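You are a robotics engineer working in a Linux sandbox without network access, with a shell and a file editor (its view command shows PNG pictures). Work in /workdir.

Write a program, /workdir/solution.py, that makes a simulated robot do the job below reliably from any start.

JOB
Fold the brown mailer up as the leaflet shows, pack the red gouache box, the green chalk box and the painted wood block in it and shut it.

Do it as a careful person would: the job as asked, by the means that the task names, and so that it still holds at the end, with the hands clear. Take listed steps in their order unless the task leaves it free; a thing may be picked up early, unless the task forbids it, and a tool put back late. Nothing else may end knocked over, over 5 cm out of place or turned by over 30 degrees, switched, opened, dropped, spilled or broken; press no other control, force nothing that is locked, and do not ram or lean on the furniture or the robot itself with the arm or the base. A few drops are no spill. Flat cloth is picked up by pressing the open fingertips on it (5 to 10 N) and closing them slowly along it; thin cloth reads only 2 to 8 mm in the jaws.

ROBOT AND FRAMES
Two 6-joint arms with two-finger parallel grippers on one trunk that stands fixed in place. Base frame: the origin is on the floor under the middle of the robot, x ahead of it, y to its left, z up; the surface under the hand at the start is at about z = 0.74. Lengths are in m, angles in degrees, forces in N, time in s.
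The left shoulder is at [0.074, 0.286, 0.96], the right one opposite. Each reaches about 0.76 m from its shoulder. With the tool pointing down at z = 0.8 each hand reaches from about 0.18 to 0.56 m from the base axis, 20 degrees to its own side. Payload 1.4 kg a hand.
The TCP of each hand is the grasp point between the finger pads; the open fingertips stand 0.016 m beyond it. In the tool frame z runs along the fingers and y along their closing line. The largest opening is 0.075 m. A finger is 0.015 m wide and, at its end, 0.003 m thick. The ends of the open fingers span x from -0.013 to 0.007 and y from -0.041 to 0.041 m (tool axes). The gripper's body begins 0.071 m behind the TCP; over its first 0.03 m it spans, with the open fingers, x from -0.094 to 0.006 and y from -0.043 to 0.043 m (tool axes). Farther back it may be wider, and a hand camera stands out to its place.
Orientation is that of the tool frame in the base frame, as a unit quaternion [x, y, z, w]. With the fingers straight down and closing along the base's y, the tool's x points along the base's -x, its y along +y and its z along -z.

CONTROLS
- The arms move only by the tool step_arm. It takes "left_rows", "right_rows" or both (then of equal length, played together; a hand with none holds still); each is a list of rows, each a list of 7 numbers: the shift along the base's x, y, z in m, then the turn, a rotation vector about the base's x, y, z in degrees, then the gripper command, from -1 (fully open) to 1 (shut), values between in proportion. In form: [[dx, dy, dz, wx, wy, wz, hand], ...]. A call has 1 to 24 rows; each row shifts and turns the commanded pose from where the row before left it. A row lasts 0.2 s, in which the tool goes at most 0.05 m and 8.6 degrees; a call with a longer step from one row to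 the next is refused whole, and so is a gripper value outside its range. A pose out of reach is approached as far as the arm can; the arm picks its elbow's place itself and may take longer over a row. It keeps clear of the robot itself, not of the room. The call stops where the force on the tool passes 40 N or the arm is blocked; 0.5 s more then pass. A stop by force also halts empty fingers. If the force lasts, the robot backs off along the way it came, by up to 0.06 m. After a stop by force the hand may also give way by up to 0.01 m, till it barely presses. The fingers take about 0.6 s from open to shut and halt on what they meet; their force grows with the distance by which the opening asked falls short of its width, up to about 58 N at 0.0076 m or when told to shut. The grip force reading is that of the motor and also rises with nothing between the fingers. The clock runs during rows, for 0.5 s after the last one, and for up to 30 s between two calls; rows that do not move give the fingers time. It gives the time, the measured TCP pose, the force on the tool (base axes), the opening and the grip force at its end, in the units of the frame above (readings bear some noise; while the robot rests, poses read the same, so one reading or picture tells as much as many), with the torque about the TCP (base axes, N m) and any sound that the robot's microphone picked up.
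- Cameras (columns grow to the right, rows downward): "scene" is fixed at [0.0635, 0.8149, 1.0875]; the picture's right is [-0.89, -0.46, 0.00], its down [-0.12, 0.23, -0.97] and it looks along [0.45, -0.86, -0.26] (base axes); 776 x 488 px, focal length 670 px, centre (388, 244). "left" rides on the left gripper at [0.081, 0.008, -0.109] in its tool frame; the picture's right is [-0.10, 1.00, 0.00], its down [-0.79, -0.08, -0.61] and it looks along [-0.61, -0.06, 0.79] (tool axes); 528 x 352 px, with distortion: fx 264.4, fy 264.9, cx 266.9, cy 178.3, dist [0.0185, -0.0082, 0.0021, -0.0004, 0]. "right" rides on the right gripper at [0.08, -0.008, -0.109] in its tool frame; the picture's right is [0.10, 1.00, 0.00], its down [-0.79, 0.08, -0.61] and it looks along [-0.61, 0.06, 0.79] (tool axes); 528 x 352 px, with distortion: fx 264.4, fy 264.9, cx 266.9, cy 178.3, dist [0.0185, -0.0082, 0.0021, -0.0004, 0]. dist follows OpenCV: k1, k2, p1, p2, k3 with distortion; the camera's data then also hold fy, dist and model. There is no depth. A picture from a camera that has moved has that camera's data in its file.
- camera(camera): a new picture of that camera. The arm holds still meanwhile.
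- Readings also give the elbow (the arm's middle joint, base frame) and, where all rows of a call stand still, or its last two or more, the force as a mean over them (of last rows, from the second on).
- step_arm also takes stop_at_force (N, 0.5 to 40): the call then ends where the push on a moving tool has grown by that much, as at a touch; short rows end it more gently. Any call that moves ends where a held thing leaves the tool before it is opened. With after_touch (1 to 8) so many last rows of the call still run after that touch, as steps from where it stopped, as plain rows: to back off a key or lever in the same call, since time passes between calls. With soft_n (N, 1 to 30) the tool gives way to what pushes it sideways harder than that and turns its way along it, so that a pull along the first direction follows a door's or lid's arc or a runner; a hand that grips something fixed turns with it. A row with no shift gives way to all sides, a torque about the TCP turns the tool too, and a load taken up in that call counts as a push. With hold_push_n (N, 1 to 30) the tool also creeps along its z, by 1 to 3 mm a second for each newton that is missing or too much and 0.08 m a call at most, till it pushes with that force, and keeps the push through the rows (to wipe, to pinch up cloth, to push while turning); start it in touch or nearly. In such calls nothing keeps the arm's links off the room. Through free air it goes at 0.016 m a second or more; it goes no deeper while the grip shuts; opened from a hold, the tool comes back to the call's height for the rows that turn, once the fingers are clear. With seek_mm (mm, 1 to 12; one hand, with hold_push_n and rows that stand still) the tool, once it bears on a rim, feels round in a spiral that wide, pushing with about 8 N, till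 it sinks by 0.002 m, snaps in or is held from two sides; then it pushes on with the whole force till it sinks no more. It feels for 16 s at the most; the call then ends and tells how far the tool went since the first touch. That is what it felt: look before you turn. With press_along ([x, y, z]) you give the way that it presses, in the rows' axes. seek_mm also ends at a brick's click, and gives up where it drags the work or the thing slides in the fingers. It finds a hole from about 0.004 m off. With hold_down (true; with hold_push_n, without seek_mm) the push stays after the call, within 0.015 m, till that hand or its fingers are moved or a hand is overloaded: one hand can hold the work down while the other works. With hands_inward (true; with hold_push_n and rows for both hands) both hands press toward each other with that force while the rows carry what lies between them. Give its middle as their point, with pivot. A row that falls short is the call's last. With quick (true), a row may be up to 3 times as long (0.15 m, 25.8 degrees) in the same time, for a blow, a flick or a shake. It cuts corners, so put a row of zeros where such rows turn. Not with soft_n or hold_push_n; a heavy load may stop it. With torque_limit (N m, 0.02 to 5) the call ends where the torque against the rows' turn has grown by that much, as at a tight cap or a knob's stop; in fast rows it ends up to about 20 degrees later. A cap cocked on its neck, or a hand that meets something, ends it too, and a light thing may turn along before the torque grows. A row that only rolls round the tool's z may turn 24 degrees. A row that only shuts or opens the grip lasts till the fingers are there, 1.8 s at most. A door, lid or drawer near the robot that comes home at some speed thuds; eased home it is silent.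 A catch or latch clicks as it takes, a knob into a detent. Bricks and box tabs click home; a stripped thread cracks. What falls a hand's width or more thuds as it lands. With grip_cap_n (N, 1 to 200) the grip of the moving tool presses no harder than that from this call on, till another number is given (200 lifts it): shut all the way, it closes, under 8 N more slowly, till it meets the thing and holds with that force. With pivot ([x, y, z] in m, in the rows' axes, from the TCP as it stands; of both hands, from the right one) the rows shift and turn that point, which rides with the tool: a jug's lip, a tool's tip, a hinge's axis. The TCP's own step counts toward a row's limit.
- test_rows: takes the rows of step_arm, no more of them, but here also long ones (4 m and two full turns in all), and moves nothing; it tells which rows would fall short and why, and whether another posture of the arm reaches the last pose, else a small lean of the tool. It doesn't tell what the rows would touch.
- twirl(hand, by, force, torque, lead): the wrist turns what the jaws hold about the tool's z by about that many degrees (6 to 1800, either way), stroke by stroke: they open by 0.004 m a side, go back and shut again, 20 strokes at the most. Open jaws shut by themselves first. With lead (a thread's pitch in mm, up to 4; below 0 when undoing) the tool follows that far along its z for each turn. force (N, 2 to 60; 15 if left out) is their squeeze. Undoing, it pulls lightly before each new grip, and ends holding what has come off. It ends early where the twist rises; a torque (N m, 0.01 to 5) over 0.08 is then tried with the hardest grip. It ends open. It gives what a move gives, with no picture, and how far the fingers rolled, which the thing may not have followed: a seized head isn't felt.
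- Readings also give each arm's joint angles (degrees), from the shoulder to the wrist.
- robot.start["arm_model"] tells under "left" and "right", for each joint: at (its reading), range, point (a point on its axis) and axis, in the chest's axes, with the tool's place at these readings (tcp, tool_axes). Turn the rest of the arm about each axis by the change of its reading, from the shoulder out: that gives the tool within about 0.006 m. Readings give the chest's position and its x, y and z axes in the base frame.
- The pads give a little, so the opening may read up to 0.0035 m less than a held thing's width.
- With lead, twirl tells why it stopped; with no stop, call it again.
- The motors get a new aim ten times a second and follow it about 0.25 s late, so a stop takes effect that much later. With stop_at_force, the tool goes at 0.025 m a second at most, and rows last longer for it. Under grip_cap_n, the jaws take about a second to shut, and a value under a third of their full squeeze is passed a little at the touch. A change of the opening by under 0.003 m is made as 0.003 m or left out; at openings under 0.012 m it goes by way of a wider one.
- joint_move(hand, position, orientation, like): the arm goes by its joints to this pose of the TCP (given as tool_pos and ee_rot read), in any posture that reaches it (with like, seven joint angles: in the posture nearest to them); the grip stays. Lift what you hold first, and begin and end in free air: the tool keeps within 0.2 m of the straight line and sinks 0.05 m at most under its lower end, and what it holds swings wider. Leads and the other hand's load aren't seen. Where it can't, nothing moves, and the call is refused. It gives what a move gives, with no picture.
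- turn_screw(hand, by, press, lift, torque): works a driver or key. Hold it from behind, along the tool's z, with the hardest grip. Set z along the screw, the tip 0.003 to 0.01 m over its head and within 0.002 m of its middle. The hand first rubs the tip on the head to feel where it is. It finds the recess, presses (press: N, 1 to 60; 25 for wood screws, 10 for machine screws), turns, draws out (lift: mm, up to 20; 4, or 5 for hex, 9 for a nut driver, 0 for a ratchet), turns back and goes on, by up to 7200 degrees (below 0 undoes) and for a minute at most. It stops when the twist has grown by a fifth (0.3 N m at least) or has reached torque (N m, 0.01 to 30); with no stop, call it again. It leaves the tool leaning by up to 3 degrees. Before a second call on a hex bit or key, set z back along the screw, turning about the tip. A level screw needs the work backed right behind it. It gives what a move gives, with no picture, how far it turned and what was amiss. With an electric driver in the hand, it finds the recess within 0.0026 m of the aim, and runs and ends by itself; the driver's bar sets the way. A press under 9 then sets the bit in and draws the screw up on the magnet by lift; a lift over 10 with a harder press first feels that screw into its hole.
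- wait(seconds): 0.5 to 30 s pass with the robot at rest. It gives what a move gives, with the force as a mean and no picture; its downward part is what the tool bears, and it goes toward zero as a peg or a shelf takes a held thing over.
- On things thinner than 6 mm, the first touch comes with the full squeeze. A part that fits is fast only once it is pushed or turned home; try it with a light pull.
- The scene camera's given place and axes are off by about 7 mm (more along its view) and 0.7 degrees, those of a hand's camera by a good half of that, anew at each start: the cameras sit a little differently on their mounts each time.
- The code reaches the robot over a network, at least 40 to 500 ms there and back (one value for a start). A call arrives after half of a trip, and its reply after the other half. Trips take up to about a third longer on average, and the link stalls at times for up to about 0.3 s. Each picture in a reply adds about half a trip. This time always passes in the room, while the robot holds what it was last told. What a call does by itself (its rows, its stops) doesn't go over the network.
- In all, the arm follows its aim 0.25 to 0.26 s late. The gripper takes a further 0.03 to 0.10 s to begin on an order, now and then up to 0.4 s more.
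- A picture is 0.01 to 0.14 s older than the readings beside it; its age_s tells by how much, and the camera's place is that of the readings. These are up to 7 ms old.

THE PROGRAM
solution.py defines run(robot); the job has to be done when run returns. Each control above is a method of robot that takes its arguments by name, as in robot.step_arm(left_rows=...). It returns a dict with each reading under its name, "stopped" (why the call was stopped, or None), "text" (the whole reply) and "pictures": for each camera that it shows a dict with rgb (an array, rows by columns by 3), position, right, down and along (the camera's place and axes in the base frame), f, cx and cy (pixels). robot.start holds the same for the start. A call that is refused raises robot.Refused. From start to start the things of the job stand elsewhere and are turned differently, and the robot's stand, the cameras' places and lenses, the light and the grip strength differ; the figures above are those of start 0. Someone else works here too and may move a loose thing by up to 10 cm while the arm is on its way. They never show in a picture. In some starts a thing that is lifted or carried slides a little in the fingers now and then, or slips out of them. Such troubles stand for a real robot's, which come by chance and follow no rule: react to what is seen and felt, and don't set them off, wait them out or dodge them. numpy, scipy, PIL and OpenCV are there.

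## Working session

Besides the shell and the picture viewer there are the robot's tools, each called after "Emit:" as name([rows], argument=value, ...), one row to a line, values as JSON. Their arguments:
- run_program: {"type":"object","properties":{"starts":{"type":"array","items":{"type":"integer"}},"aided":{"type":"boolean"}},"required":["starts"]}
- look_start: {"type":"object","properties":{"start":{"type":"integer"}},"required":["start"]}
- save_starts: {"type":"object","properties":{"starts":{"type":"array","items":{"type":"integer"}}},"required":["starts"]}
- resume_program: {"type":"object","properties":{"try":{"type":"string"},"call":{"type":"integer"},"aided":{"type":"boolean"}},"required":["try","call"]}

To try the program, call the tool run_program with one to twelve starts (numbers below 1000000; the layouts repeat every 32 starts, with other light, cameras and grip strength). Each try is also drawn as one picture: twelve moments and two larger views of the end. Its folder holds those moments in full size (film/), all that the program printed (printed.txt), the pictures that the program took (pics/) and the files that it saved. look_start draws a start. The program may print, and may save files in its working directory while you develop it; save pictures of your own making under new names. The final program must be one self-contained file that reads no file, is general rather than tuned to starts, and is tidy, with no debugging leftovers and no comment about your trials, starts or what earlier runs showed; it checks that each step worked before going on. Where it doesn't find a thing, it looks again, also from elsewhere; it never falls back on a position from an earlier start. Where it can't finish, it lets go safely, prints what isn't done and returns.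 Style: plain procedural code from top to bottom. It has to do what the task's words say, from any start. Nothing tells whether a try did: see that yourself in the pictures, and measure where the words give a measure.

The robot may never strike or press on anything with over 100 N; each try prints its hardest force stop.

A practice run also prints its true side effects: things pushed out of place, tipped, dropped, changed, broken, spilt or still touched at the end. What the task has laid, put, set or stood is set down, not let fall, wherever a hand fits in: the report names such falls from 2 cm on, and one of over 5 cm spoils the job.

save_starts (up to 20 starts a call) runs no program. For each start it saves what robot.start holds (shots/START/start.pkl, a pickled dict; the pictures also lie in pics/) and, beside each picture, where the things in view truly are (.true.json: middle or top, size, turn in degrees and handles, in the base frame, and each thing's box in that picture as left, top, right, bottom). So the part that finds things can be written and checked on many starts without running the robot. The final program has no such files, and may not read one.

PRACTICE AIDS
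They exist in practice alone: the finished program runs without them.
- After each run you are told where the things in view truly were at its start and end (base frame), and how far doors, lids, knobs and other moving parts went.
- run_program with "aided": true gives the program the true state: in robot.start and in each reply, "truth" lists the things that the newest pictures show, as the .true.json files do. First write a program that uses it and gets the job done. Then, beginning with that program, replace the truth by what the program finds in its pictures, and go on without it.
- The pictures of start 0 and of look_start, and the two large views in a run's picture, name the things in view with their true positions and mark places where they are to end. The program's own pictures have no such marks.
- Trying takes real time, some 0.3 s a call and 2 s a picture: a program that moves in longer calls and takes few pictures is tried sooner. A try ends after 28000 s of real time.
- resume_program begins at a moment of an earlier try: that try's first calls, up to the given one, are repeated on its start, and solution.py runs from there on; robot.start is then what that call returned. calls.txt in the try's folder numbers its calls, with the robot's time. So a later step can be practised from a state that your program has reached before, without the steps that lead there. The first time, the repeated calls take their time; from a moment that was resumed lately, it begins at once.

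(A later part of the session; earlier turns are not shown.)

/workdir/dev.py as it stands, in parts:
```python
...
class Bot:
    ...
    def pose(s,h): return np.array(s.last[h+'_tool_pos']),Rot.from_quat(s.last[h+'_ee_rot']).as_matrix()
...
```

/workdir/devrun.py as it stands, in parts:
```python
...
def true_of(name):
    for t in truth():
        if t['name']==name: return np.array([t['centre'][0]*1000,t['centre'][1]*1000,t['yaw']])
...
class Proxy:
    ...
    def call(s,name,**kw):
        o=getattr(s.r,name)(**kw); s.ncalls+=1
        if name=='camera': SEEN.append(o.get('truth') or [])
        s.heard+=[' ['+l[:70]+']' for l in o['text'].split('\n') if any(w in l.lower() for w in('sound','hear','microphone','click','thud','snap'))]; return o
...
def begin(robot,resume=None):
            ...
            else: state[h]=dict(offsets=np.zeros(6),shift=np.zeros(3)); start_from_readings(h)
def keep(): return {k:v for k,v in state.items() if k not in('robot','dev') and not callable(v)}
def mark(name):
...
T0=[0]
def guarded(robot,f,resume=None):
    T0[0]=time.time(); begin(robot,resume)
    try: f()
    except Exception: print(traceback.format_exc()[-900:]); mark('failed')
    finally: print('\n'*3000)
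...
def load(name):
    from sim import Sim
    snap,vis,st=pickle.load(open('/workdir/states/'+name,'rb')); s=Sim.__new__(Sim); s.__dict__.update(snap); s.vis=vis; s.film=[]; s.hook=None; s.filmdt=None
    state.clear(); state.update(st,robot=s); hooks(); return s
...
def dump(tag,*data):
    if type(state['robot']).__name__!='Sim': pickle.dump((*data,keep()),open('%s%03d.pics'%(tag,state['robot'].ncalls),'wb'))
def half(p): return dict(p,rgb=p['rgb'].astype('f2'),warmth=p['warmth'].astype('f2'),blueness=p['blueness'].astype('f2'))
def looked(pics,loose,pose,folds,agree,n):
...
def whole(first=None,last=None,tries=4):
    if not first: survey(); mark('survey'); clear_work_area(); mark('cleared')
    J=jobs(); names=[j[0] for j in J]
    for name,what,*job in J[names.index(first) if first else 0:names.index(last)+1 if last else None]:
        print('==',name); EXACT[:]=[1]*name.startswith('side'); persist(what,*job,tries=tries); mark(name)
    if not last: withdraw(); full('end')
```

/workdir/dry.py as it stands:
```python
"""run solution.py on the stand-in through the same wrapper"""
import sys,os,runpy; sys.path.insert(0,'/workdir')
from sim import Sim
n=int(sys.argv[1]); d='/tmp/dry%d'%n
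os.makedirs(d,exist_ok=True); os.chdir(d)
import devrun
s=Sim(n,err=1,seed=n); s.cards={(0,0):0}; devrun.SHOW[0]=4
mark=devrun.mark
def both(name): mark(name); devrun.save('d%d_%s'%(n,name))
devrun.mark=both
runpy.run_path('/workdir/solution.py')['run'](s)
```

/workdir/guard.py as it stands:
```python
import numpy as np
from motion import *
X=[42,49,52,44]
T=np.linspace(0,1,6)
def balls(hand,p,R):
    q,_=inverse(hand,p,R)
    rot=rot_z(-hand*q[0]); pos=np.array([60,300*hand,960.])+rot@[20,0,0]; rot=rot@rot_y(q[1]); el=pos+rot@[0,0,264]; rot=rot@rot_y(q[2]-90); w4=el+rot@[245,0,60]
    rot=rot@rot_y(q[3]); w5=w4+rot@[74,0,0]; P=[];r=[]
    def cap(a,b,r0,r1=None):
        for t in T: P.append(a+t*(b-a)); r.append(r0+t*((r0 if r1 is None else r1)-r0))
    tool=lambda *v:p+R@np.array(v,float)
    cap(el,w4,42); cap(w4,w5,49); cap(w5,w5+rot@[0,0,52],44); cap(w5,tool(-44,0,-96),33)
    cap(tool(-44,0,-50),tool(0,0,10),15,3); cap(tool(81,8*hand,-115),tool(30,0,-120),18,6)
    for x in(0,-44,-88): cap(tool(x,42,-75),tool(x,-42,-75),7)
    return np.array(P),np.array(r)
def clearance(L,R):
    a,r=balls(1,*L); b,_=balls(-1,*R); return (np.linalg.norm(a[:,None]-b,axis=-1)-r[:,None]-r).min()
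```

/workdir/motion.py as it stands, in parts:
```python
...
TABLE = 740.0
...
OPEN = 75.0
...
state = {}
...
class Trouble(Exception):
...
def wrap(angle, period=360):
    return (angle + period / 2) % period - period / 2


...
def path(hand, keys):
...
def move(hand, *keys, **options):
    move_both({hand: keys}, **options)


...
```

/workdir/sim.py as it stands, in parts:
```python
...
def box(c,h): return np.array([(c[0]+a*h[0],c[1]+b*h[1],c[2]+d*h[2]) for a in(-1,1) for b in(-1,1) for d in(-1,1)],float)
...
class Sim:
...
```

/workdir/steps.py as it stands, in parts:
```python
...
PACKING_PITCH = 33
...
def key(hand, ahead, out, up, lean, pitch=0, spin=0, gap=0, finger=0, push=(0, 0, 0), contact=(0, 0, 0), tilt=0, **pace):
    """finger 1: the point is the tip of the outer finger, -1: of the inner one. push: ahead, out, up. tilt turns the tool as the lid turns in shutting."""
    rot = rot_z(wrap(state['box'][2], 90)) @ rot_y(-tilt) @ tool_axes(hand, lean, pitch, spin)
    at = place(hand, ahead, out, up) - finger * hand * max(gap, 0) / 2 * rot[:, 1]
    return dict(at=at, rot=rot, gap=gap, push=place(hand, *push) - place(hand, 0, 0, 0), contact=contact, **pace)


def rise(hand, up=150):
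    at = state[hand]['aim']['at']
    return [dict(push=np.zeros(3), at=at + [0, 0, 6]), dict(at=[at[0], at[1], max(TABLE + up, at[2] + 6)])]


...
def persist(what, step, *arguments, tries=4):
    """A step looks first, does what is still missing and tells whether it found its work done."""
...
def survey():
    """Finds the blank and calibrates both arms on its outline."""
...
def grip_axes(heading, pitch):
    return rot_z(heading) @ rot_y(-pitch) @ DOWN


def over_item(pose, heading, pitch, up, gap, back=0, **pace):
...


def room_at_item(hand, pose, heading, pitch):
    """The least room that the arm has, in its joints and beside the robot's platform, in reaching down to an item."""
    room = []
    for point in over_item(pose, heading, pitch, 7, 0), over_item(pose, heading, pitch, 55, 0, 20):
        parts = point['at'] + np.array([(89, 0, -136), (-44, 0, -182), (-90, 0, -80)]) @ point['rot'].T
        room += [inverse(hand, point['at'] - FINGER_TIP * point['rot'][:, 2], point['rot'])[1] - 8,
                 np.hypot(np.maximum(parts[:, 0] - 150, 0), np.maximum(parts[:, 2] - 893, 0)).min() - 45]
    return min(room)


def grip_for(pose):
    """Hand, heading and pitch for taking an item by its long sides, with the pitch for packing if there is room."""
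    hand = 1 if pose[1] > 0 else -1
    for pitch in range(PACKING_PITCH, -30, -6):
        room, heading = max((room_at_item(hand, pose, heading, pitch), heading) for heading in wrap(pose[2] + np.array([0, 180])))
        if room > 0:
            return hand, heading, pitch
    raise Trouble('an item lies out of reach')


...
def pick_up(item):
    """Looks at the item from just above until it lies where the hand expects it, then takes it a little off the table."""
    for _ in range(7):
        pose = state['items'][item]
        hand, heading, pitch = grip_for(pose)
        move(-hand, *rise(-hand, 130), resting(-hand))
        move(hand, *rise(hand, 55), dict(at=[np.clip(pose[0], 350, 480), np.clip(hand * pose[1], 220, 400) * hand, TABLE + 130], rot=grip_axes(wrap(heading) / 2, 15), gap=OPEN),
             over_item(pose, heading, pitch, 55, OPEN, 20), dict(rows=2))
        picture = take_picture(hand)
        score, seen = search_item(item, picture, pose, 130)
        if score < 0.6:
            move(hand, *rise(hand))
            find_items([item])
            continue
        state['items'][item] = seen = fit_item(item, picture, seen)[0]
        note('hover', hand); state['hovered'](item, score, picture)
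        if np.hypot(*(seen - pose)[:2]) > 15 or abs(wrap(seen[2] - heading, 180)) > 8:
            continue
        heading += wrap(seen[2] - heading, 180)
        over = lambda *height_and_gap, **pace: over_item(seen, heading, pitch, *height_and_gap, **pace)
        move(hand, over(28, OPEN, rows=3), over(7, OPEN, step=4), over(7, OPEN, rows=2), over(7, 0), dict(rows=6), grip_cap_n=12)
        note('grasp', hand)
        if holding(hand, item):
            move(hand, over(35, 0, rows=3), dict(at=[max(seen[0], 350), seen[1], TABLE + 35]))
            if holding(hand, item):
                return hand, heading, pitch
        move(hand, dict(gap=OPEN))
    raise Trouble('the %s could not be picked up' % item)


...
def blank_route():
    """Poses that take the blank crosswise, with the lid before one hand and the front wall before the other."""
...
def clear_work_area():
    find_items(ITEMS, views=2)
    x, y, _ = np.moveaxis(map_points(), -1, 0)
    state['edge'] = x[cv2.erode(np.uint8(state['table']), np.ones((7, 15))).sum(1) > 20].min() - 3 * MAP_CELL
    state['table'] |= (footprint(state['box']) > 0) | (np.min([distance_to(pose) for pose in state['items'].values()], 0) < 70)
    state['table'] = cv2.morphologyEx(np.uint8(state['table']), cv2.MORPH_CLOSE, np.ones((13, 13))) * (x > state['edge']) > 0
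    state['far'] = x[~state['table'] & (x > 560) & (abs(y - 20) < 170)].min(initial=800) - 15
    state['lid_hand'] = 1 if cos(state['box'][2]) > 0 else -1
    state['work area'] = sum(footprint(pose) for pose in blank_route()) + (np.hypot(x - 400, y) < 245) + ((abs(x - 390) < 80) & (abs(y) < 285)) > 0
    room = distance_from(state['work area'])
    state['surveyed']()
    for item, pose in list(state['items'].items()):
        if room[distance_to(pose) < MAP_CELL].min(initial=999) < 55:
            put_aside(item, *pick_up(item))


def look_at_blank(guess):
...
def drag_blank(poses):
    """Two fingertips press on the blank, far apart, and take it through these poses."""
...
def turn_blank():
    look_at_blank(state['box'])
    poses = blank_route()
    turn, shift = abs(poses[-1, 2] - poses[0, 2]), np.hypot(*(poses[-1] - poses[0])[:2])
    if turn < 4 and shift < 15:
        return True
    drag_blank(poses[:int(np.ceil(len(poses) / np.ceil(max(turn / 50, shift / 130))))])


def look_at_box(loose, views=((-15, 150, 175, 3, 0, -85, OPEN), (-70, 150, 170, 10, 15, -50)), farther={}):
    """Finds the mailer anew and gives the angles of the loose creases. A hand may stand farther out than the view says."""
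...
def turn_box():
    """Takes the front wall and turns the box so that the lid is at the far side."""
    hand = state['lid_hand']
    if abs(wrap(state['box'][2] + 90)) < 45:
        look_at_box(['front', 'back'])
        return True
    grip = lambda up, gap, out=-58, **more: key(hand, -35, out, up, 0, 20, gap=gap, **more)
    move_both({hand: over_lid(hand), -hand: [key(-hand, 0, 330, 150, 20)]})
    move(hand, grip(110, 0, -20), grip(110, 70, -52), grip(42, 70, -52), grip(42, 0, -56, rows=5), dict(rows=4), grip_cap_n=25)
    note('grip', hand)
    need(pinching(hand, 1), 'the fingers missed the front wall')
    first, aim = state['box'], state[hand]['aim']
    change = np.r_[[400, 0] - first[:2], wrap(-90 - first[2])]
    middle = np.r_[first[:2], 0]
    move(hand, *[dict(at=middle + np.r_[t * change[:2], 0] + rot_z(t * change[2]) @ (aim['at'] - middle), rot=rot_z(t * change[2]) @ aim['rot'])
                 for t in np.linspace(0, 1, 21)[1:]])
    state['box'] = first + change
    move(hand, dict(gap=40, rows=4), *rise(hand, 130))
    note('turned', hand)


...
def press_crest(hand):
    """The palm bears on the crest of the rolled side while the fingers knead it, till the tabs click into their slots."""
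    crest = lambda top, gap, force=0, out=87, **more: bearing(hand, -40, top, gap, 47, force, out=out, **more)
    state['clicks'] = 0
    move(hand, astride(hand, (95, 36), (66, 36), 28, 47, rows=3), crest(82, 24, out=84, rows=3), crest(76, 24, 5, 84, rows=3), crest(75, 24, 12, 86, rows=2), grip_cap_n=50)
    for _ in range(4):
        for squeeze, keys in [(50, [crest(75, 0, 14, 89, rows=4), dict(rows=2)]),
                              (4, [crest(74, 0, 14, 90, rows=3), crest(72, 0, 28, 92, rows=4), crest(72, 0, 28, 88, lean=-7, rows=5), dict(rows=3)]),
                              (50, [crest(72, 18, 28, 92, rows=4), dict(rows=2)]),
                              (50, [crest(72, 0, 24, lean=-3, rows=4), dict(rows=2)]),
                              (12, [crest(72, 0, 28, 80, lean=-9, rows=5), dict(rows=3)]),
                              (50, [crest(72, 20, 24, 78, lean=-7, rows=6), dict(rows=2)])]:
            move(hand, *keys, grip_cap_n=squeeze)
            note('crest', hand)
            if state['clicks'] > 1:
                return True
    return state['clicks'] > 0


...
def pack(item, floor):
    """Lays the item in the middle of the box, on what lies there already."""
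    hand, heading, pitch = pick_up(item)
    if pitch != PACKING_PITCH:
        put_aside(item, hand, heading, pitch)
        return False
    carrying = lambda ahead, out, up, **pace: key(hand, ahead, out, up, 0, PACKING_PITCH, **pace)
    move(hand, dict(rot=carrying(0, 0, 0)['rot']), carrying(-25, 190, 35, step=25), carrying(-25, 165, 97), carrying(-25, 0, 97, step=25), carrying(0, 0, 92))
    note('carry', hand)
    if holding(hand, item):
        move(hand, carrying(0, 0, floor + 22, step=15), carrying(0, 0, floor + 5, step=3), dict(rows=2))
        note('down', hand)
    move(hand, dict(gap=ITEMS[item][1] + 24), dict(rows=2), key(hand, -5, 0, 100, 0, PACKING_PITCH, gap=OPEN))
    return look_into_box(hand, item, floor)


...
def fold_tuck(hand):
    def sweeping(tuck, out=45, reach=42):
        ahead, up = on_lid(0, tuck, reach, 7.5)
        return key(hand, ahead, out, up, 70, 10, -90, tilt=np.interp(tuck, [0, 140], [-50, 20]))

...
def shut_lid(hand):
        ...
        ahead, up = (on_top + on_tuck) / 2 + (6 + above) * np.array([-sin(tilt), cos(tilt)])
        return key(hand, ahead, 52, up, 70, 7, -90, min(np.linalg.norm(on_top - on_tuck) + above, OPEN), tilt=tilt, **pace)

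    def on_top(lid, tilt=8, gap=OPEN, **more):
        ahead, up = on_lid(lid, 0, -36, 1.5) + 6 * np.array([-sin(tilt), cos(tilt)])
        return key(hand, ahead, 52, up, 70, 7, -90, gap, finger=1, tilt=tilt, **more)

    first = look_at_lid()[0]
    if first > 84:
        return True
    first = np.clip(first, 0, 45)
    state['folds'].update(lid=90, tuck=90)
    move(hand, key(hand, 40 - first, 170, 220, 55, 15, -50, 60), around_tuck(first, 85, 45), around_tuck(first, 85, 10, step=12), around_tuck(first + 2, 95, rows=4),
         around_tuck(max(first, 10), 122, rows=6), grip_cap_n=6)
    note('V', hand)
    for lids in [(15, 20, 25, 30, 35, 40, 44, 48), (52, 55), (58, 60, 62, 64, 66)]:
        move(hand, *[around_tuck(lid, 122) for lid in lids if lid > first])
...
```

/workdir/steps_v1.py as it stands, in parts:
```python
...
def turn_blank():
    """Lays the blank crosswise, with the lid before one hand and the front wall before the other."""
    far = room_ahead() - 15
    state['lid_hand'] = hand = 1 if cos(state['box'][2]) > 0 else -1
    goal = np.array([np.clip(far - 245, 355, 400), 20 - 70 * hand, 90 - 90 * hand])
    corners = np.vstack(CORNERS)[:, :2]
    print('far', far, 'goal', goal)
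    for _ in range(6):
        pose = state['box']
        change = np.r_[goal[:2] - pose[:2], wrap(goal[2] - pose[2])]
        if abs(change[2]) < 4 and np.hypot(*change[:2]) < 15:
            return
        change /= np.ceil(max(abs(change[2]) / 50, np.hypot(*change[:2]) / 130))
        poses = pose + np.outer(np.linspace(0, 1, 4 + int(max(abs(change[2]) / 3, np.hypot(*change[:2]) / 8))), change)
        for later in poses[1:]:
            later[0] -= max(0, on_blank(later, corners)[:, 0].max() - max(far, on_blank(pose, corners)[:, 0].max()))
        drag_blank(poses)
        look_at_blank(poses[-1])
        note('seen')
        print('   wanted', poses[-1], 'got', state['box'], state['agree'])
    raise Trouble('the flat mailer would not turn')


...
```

```bash
cd /workdir; python3 - <<'E'
s=open('steps.py').read()
def rep(a,b,n=1):
    global s
    assert s.count(a)>=1,a
    s=s.replace(a,b)
rep("key(hand, ahead, out, up, 70, 10, -90, tilt=np.interp(tuck, [0, 140], [-50, 20]))","key(hand, ahead, out, up, 70, np.interp(tuck, [0, 70], [26, 10]), -90, tilt=np.interp(tuck, [0, 140], [-45, 20]))")
rep("crest(72, 0, 28, 80, lean=-9, rows=5)","crest(72, 0, 28, 82, lean=-8, rows=5)")
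rep("[400, 0] - first[:2]","[392, 0] - first[:2]")
rep("np.hypot(x - 400, y) < 245","np.hypot(x - 392, y) < 245"); rep("abs(x - 390) < 80","abs(x - 385) < 80")
rep("if first > 84:","if first > 72:")
open('steps.py','w').write(s)
E
cat > t13.py <<'E'
from devrun import *
import sys
s=load(sys.argv[1]); s.cards={(0,0):0}; SHOW[0]=4
try: whole(*sys.argv[2:4],tries=1)
except Trouble as e: print(e)
E
python3 t13.py d15_side-1 red | cut -c1-220 | grep -v 'hover\|grasp'
```

```text
== red
         red g score 1.30 at [ 392.833  -365.7141   -0.539 ] err [ 0.8546 -2.6866 -0.039 ] grip [-1.    -0.539 33.   ]
282 593 carry  r e(5,0,-2) w1 F(0,0,0) g46  {rf1|red gouache box 6 rf-1|red gouache box 12} <>
283 596 down   r e(1,5,0) w1 F(-1,1,3) g46  {rf1|red gouache box 6 rf-1|red gouache box 12} <>
286 602 inbox  r e(2,-1,2) w1 F(0,0,0) g75  {} <base|red gouache box 4>
         red g score 1.33 err [-0.6173 -3.7143  2.2   ] from box [ 4.1682 -6.8972 -0.7   ] [(12, 0)]
MARK red call 287 real 1798504563
== gre
         green score 1.84 at [ 549.6272 -377.2516   24.9077] err [-0.3728 -3.2516 -0.0923] grip [-1.     24.9077 33.    ]
294 622 carry  r e(2,4,-3) w1 F(0,0,0) g42  {rf1|green chalk box 12 rf-1|green chalk box 12} <>
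295 625 down   r e(2,4,1) w1 F(-1,1,2) g42  {rf1|green chalk box 13 rf-1|green chalk box 12} <>
298 631 inbox  r e(2,-1,2) w1 F(0,0,0) g75  {rf1|green chalk box 12 rf-1|green chalk box 12} <>
         green score 2.00 err [-0.3272 -4.4184  2.2   ] from box [ 3.8252 -6.2068 -0.7   ] [(28, 0)]
MARK gre call 299 real 1798504569
== pai
         paint score 0.98 at [471.6533 341.5795  14.0926] err [ 1.6533 -0.4205  0.0926] grip [ 1.     14.0926 33.    ]
305 650 carry  l e(3,2,0) w0 F(0,0,0) g50  {lf1|painted wood block 12 lf-1|painted wood block 6} <>
306 652 down   l e(3,2,3) w0 F(0,1,1) g50  {lf1|painted wood block 12 lf-1|painted wood block 12} <>
309 658 inbox  l e(0,1,0) w0 F(0,0,0) g75  {lf1|painted wood block 6 lf-1|painted wood block 6} <>
         paint score 1.08 err [0.8332 0.2534 1.6   ] from box [ 2.6333  4.1412 -0.1   ] [(44, 0)]
MARK pai call 310 real 1798504577
== flaps
316 667 look    {} <>
         agree 717/1  err[ 0.6645 -1.6175  0.1196] 
318 674 clamp  r e(-1,-2,-2) w0 F(0,0,0) g3 B=89 Lid=2 rW=0 box(-3,4,-3)  {rf-1|rW 7 rf-1|Lid 17 rf1|rW 7 rf1|Lid 17} <>
319 679 sweep  l e(6,0,2) w2 F(1,0,0) g0 T=54  {rf1|Lid 10 rf1|rW 9 rf-1|Lid 16 rf-1|rW 8} <>
320 681 swept  l e(3,0,8) w2 F(-1,1,2) g0 T=129  {rf1|Lid 11 rf1|rW 9 rf-1|Lid 10 rf-1|rW 8} <>
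322 688 free   l e(1,3,1) w1 F(0,0,0) g0 T=79  {rf1|Lid 7 rf1|rW 11 rf-1|Lid 8 rf-1|rW 10} <>
324 694 sweep  l e(0,3,-1) w1 F(0,1,1) g58 lW=121 margin5  {rf1|Lid 23 rf1|rW 12 rf-1|Lid 16 rf-1|rW 11} <>
325 697 pinch  l e(7,3,-1) w2 F(1,2,0) g5 rW=2 lW=180 box(-4,3,-1)  {lf-1|lW 6 rf1|Lid 32 rf1|rW 11 rf-1|Lid 18 rf-1|rW 12 lf1|Lid 7 lf1|lW 6 lf-1|Lid 14} <>
327 704 sweep  r e(0,2,-3) w1 F(0,1,0) g58 rW=125 box(-4,-7,3)  {lf1|Lid 9 lf1|lW 6 lf-1|Lid 14 lf-1|lW 7 rf1|Lid 30 rf-1|Lid 18 rf-1|rW 11} <>
328 707 pinch  r e(7,4,-2) w2 F(0,3,0) g5 rW=180 box(-6,-4,1) tilt1  {lf1|Lid 12 lf1|lW 8 lf-1|Lid 17 lf-1|lW 6 rf1|rW 9 rf-1|Lid 7 rf-1|rW 5 rf1|Lid 15} <>
330 716 left   l e(-3,-1,-2) w1 F(0,0,0) g0 r e(3,-1,3) w1 F(0,0,0) g0 B=85 rW=113 lW=116 box(-5,-2,0)  {lf1|Lid 12 lf1|lW 8 lf-1|Lid 14 lf-1|lW 6 rf1|Lid 15 rf1|rW 5 rf-1|Lid 7 rf-1|rW 5} <>
MARK flaps call 330 real 1798504627
== shut
336 721 look   box(-1,1,0)  {} <>
         agree 1061/1 lid -10/2 tuck 83/79 err[ 1.3977 -1.1547  0.0897] 
338 727 V      r e(-3,-1,6) w1 F(0,1,2) g38 B=92 Lid=10 T=112  {} <>
339 730 L48    r e(-5,-2,-1) w1 F(-1,1,1) g38 Lid=52  {} <>
340 730 L55    r e(-5,-2,-1) w1 F(-1,1,1) g38 Lid=58  {} <>
341 732 L66    r e(-5,-2,-1) w1 F(-1,0,1) g38 Lid=68 T=110 margin2  {} <>
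342 736 open   r e(5,-1,5) w2 F(1,0,1) g75 T=102 box(0,2,0)  {} <>
343 738 down   r e(0,2,-5) w1 F(-1,2,7) g75 Lid=90 T=90  {rf-1|Lid 9} <>
345 746 free   r e(2,0,0) w1 F(0,0,0) g0  {rf-1|Lid 8} <>
351 751 look   box(-3,1,0)  {} <>
         agree 891/1 lid 77/89 tuck 86/91 err[ 3.0993 -1.0097 -0.1246] 
MARK shut call 351 real 1798504649
360 761 end    F=85 B=91 Lid=88 T=91 rbe=90 rfe=90 rO=90 rt=90 rI=90 rW=113 lbe=90 lfe=90 lO=90 lt=90 lI=90 lW=115 box(-3,1,0)  {} <>
```

```bash
cd /workdir; python3 - <<'E'
d=open('devrun.py').read()
d=d.replace("def half(p): return dict(p,rgb=p['rgb'].astype('f2'),warmth=p['warmth'].astype('f2'),blueness=p['blueness'].astype('f2'))",
"""def half(p): return dict(p,rgb=cv2.imencode('.jpg',np.uint8(p['rgb'].round()),[1,98,cv2.IMWRITE_JPEG_SAMPLING_FACTOR,cv2.IMWRITE_JPEG_SAMPLING_FACTOR_444])[1],warmth=0,blueness=0)
def whole_pic(p):
    rgb=np.float32(cv2.imdecode(p['rgb'],1)); c=state[p['hand']]['table_colour']; S=rgb.sum(2)+20
    return dict(p,rgb=rgb,warmth=((rgb[...,0]-rgb[...,1])/S-c[0])/.105,blueness=((rgb[...,2]-rgb[...,1])/S-c[1])/.105)""")
d=d.replace("pickle.dump((*data,keep()),","pickle.dump((*data,{k:v for k,v in keep().items() if k not in('table','work area','reply')}),")
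d=d.replace("        o=getattr(s.r,name)(**kw); s.ncalls+=1","        assert time.time()-T0[0]<LIMIT[0],'out of real time'\n        o=getattr(s.r,name)(**kw); s.ncalls+=1")
d=d.replace("T0=[0]","T0=[0]; LIMIT=[6000]")
d=d.replace("def keep(): return {k:v for","def keep(): return {k:(dict(v,pictures={}) if k=='reply' else v) for")
open('devrun.py','w').write(d)
E
cat > solution.py <<'E'
import sys; sys.path.insert(0,'/workdir')
from devrun import *
def run(robot): guarded(robot,lambda:whole(tries=2))
E
python3 - <<'E'
import sys; sys.path.insert(0,'/workdir')
from devrun import *
p=half(dict(rgb=np.zeros((352,528,3),'f4')+100,hand=1)); state[1]=dict(table_colour=(0,0)); print(whole_pic(p)['rgb'].shape)
E
df -h /workdir | tail -1; (timeout 300 python3 dry.py 4 > /tmp/d4.txt 2>&1 &) ; timeout 300 python3 dry.py 9 > /tmp/d9.txt 2>&1; for n in 4 9; do grep -v '^\s*$' /tmp/d$n.txt | cut -c1-180 | grep -E 'MARK|Trouble|Error|Trying|WRONG|CLEAR[-12]|platform|leaflet|score|margin-'; done
```

```text
(352, 528, 3)
/dev/vda        252G  2.7G   79G   4% /
MARK survey call 31 real 27
         red g score 1.20 at [ 339.  -216.3   46.6] err [ 4.   0.7 -0.4] grip [-1.  46.6 33. ]
         green score 1.81 at [ 448.7 -178.2  107. ] err [ 0.7  2.8 -0. ] grip [ -1. 107.  33.]
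MARK cleared call 51 real 52
    raise Trouble(what)
motion.Trouble: turning the blank
MARK failed call 78 real 75
MARK survey call 31 real 28
         red g score 1.24 at [ 373.1 -242.   155.8] err [ 4.1  1.  -0.2] grip [ -1.  -24.2  33. ]
MARK cleared call 44 real 43
MARK turn call 65 real 63
MARK edge call 76 real 76
 80 124 top    r e(0,-1,2) w0 F(0,5,4) g60 T=48 CLEAR29  {lf1|Lid 9 lf-1|Lid 9 rf-1|table 8 rf-1|T 9} <>
 83 135 top    r e(5,-18,-4) w4 F(0,1,2) g60 T=85 CLEAR21  {lf1|Lid 9 lf-1|Lid 9 rf-1|T 8 rf-1|table 9} <>
 84 137 set    r e(-1,4,-2) w1 F(0,0,0) g60 T=46 CLEAR29  {lf1|Lid 9 lf-1|Lid 9} <>
MARK back call 98 real 106
MARK front call 110 real 119
MARK box call 120 real 127
123 241 sweep  l e(-1,0,2) w0 F(0,1,0) g0 B=88 lbe=52 margin-3  {} <>
         agree 854/1 front 82/81 back 88/87 front ear-1 86/102 back ear-1 83/89 err[ 3.  -0.3 -0.2]  WRONG front ear-1
MARK ears+1 call 143 real 147
146 296 sweep  r e(-3,0,0) w1 F(0,1,0) g0 rbe=54 margin-7  {} <>
MARK ears-1 call 166 real 168
MARK side+1 call 198 real 204
MARK side-1 call 226 real 233
         red g score 1.29 at [ 393.4 -367.7    0.3] err [ 3.7 -2.5 -0.2] grip [-1.   0.3 33. ]
         red g score 1.34 err [ 1.2 -2.  -4.1] from box [ 3.3 -6.4  0.4] [(12, 0)]
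MARK red call 237 real 241
         green score 1.82 at [ 593.9 -262.3  112.8] err [-1.1  1.7 -0.2] grip [ -1.  -67.2  33. ]
         green score 1.92 err [ 0.6 -0.6 -3.7] from box [ 19.7 -37.9  -0.1] [(22, 37)]
MARK gre call 249 real 254
         paint score 0.97 at [445.6 407.2 159.9] err [ 2.6  2.2 -0.1] grip [  1.  -20.1  33. ]
         paint score 1.07 err [ 0.3  5.7 -1.2] from box [ 22.9 -17.3  -2.5] [(39, 26)]
MARK pai call 260 real 267
```

```bash
cd /workdir; grep -v '^\s*$' /tmp/d9.txt | cut -c1-250 | sed -n '/== gre/,/== pai/p'; grep -v '^\s*$' /tmp/d4.txt | cut -c1-200 | sed -n '/== turn/,/Trace/p'
```

```text
== gre
240 510 hover  r e(-1,-3,-4) w0 F(0,0,0) g75 B=84 Lid=-1 rW=-2 box(-10,25,4) tilt39  {rcamera|rW 19} <>
         green score 1.82 at [ 593.9 -262.3  112.8] err [-1.1  1.7 -0.2] grip [ -1.  -67.2  33. ]
241 514 grasp  r e(0,1,1) w1 F(-2,-1,6) g42 box(-3,25,4) tilt49  {rf1|green chalk box 12 rf-1|green chalk box 13} <>
244 523 carry  r e(4,0,1) w1 F(0,0,0) g42 box(-22,23,6)  {rf1|green chalk box 12 rf-1|green chalk box 13} <>
245 526 down   r e(0,4,4) w0 F(-1,2,5) g42  {rf1|green chalk box 12 rf-1|green chalk box 13} <>
248 531 inbox  r e(1,-1,0) w0 F(0,0,0) g75 box(-20,23,6)  {rf1|green chalk box 11 rf-1|green chalk box 13} <>
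         green score 1.92 err [ 0.6 -0.6 -3.7] from box [ 19.7 -37.9  -0.1] [(22, 37)]
MARK gre call 249 real 254
== pai
== turn
 54  73 seen 377 box(-2,-1,0)  {} <>
 59  83 drag   l e(-3,-4,-1) w1 F(0,0,1) g0 r e(2,0,1) w0 F(-4,0,6) g0 box(38,-68,34)  {rf-1|rI 17 lf1|lbe 9 lf-1|lbe 9 lf1|lO 11 lf-1|lO 11} <>
 63  86 seen 396 box(0,-1,0)  {rf-1|rI 6} <>
 68  95 drag   l e(-4,-2,-1) w1 F(3,0,4) g0 r e(0,0,1) w0 F(-3,-4,8) g0 box(21,-50,22)  {rf-1|rfe 15 lf1|lW 13 lf-1|lW 13} <>
 72  99 seen 430 box(-1,-2,0)  {rf-1|rfe 8} <>
 77 108 drag   l e(-5,-7,-3) w2 F(-1,0,3) g0 r e(5,-1,1) w1 F(-3,0,6) g0 box(29,-62,22)  {rf-1|rfe 13 lf1|lW 8 lf-1|lW 8} <>
Traceback (most recent call last):
```

```bash
cd /workdir; python3 - <<'E'
s=open('steps.py').read()
def rep(a,b,n=1):
    global s
    assert s.count(a)>=1,a
    s=s.replace(a,b)
rep('''"""The least room that the arm has, in its joints and beside the robot's platform, in reaching down to an item."""''','''"""The least room that the arm has in reaching down to an item: in its joints, beside the robot's platform and beside the standing box."""''')
rep("""np.maximum(parts[:, 2] - 893, 0)).min() - 45]
""","""np.maximum(parts[:, 2] - 893, 0)).min() - 45]
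        if state['folds']:
            room.append(np.linalg.norm(np.maximum(abs(parts[:, :2] - state['box'][:2]) - [62, 145], 0), axis=1).min() - 40)
""")
rep("""    for pitch in range(PACKING_PITCH, -30, -6):
        room, heading = max((room_at_item(hand, pose, heading, pitch), heading) for heading in wrap(pose[2] + np.array([0, 180])))
        if room > 0:
            return hand, heading, pitch
    raise Trouble('an item lies out of reach')
""","""    grips = [(heading, pitch, room_at_item(hand, pose, heading, pitch)) for pitch in range(PACKING_PITCH, -30, -6) for heading in wrap(pose[2] + np.array([0, 180]))]
    heading, pitch, _ = max(grips, key=lambda grip: (min(grip[2], 0), grip[1], grip[2]))
    return hand, heading, pitch
""")
rep("""        move(hand, *rise(hand, 55), dict(at=[np.clip(pose[0], 350, 480), np.clip(hand * pose[1], 220, 400) * hand, TABLE + 130], rot=grip_axes(wrap(heading) / 2, 15), gap=OPEN),
             over_item(pose, heading, pitch, 55, OPEN, 20), dict(rows=2))
""","""        open_table = np.clip(pose[0], 360, 520), hand * np.clip(hand * pose[1], 330, 420)
        move(hand, *rise(hand, 55), over_item(open_table, heading / 2, 15, 110, OPEN), over_item(pose, heading, pitch, 55, OPEN, 20), dict(rows=2))
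""")
rep("dict(at=[max(seen[0], 350), seen[1], TABLE + 35]))","over_item(open_table, heading / 2, pitch, 35, 0, step=25))")
rep("""    look_at_blank(state['box'])
    poses = blank_route()
    turn, shift = abs(poses[-1, 2] - poses[0, 2]), np.hypot(*(poses[-1] - poses[0])[:2])
    if turn < 4 and shift < 15:
        return True
    drag_blank(poses[:int(np.ceil(len(poses) / np.ceil(max(turn / 50, shift / 130))))])
""","""    for _ in range(6):
        look_at_blank(state['box'])
        poses = blank_route()
        turn, shift = abs(poses[-1, 2] - poses[0, 2]), np.hypot(*(poses[-1] - poses[0])[:2])
        if turn < 4 and shift < 15:
            return True
        drag_blank(poses[:int(np.ceil(len(poses) / np.ceil(max(turn / 50, shift / 130))))])
""")
rep("    hand, heading, pitch = pick_up(item)\n    if pitch","    look_at_box([], [(-70, 150, 170, 10, 15, -50)])\n    hand, heading, pitch = pick_up(item)\n    if pitch")
open('steps.py','w').write(s)
E
python3 t13.py d9_red gre pai| cut -c1-220 
cat > t14.py <<'E'
from devrun import *
from sim import Sim
import sys,io,contextlib
for n in map(int,sys.argv[1:]):
    b=io.StringIO(); s=Sim(n,err=1,seed=n); SHOW[0]=3; begin(s)
    with contextlib.redirect_stdout(b):
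        try: survey(); clear_work_area(); persist('turn',turn_blank)
        except Trouble as e: print('TROUBLE',e)
    L=b.getvalue().split('\n')
    print(n,'parked',sum('parked' in l for l in L),'drags',sum('drag' in l for l in L),[state['items'][i].round() for i in state['items']],[np.hypot(*(true_of(i)-state['items'][i])[:2]).round() for i in state['items']],[grip_for(p)[2] for p in state['items'].values()])
    for l in L:
        if any(w in l for w in('TROUBLE','Trying','platform','leaflet','CLEAR-','CLEAR1','CLEAR2','margin-','camera')): print('    ',l[:200])
E
(python3 t14.py 0 1 2 3 4 5 > /tmp/a.txt 2>&1 &); python3 t14.py 6 7 8 10 11 18; sleep 20; cat /tmp/a.txt; rm -f map.png *.pkl.tmp
```

```text
== gre
240 507 look   F=85 B=87 T=5 rbe=90 rfe=90 rO=90 rt=90 rI=90 rW=3 lbe=90 lfe=90 lO=90 lt=90 lI=90 box(-3,-1,0)  {} <>
         agree 426/1  err[ 3.4406  1.2446 -0.3362] 
243 515 hover  r e(0,-4,0) w0 F(0,0,0) g75  {} <>
         green score 1.82 at [ 593.9779 -262.3672  112.7951] err [-1.0221  1.6328 -0.2049] grip [ -1.     -67.2049  33.    ]
244 520 grasp  r e(0,1,1) w1 F(0,-2,4) g42  {rf1|green chalk box 12 rf-1|green chalk box 12} <>
246 527 carry  r e(4,0,1) w1 F(0,0,0) g42  {rf1|green chalk box 12 rf-1|green chalk box 12} <>
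247 530 down   r e(1,3,4) w0 F(-1,0,2) g42  {rf1|green chalk box 12 rf-1|green chalk box 13} <>
250 536 inbox  r e(1,-1,0) w0 F(0,0,0) g75  {rf1|green chalk box 12 rf-1|green chalk box 13} <>
         green score 1.99 err [ 1.7142 -1.9644  2.2   ] from box [ 4.6383 -5.8091  0.1   ] [(28, 0)]
MARK gre call 251 real 1798505014
== pai
254 542 look    {} <>
         agree 430/1  err[ 3.3973  1.2991 -0.2351] 
257 548 hover  l e(-3,0,-1) w1 F(0,0,0) g75  {} <>
         paint score 0.98 at [444.2162 407.4303 159.9224] err [ 1.2162  2.4303 -0.0776] grip [  1.     -20.0776  33.    ]
258 553 grasp  l e(-1,0,-1) w0 F(0,0,0) g50  {lf1|painted wood block 12 lf-1|painted wood block 6} <>
260 559 carry  l e(3,1,-2) w1 F(0,0,0) g50  {lf1|painted wood block 12 lf-1|painted wood block 12} <>
261 562 down   l e(1,3,1) w0 F(0,2,3) g50  {lf1|painted wood block 13 lf-1|painted wood block 12} <>
264 568 inbox  l e(1,0,2) w1 F(0,0,0) g75  {lf1|painted wood block 13 lf-1|painted wood block 12} <>
         paint score 1.09 err [-0.2226  4.4751  1.8   ] from box [6.5623 5.8454 0.5   ] [(44, 0)]
MARK pai call 265 real 1798505025
6 parked 1 drags 5 [array([ 226., -388.,   60.]), array([ 346., -376.,    7.]), array([396., 371.,   0.])] [np.float64(3.0), np.float64(4.0), np.float64(5.0)] [21, 21, 33]
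7 parked 2 drags 3 [array([ 396., -385.,    0.]), array([ 504., -358.,    0.]), array([387., 429.,  93.])] [np.float64(3.0), np.float64(3.0), np.float64(5.0)] [33, 33, 33]
8 parked 1 drags 3 [array([ 311., -349.,  160.]), array([ 423., -367.,    0.]), array([411., 364.,  61.])] [np.float64(3.0), np.float64(7.0), np.float64(4.0)] [9, 33, 33]
10 parked 1 drags 2 [array([ 396., -367.,    0.]), array([ 597., -259.,  109.]), array([428., 422.,  41.])] [np.float64(3.0), np.float64(5.0), np.float64(4.0)] [33, 33, 33]
11 parked 0 drags 3 [array([ 253., -319.,  132.]), array([ 392., -345.,    1.]), array([379., 361., 141.])] [np.float64(1.0), np.float64(1.0), np.float64(4.0)] [-3, 33, 33]
18 parked 2 drags 3 [array([ 396., -367.,    0.]), array([ 486., -430.,    0.]), array([317., 423., 129.])] [np.float64(4.0), np.float64(4.0), np.float64(2.0)] [33, 33, 33]
```

```bash
cd /workdir; cat solution.py; wc -l motion.py vision.py steps.py devrun.py; tail -30 /tmp/a.txt; ps aux | grep python | head
```

```text
import sys; sys.path.insert(0,'/workdir')
from devrun import *
def run(robot): guarded(robot,lambda:whole(tries=2))
  225 motion.py
  361 vision.py
  736 steps.py
  167 devrun.py
 1489 total
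agent    11784  0.0  0.0   4320  2600 ?        S    00:51   0:00 grep python
```

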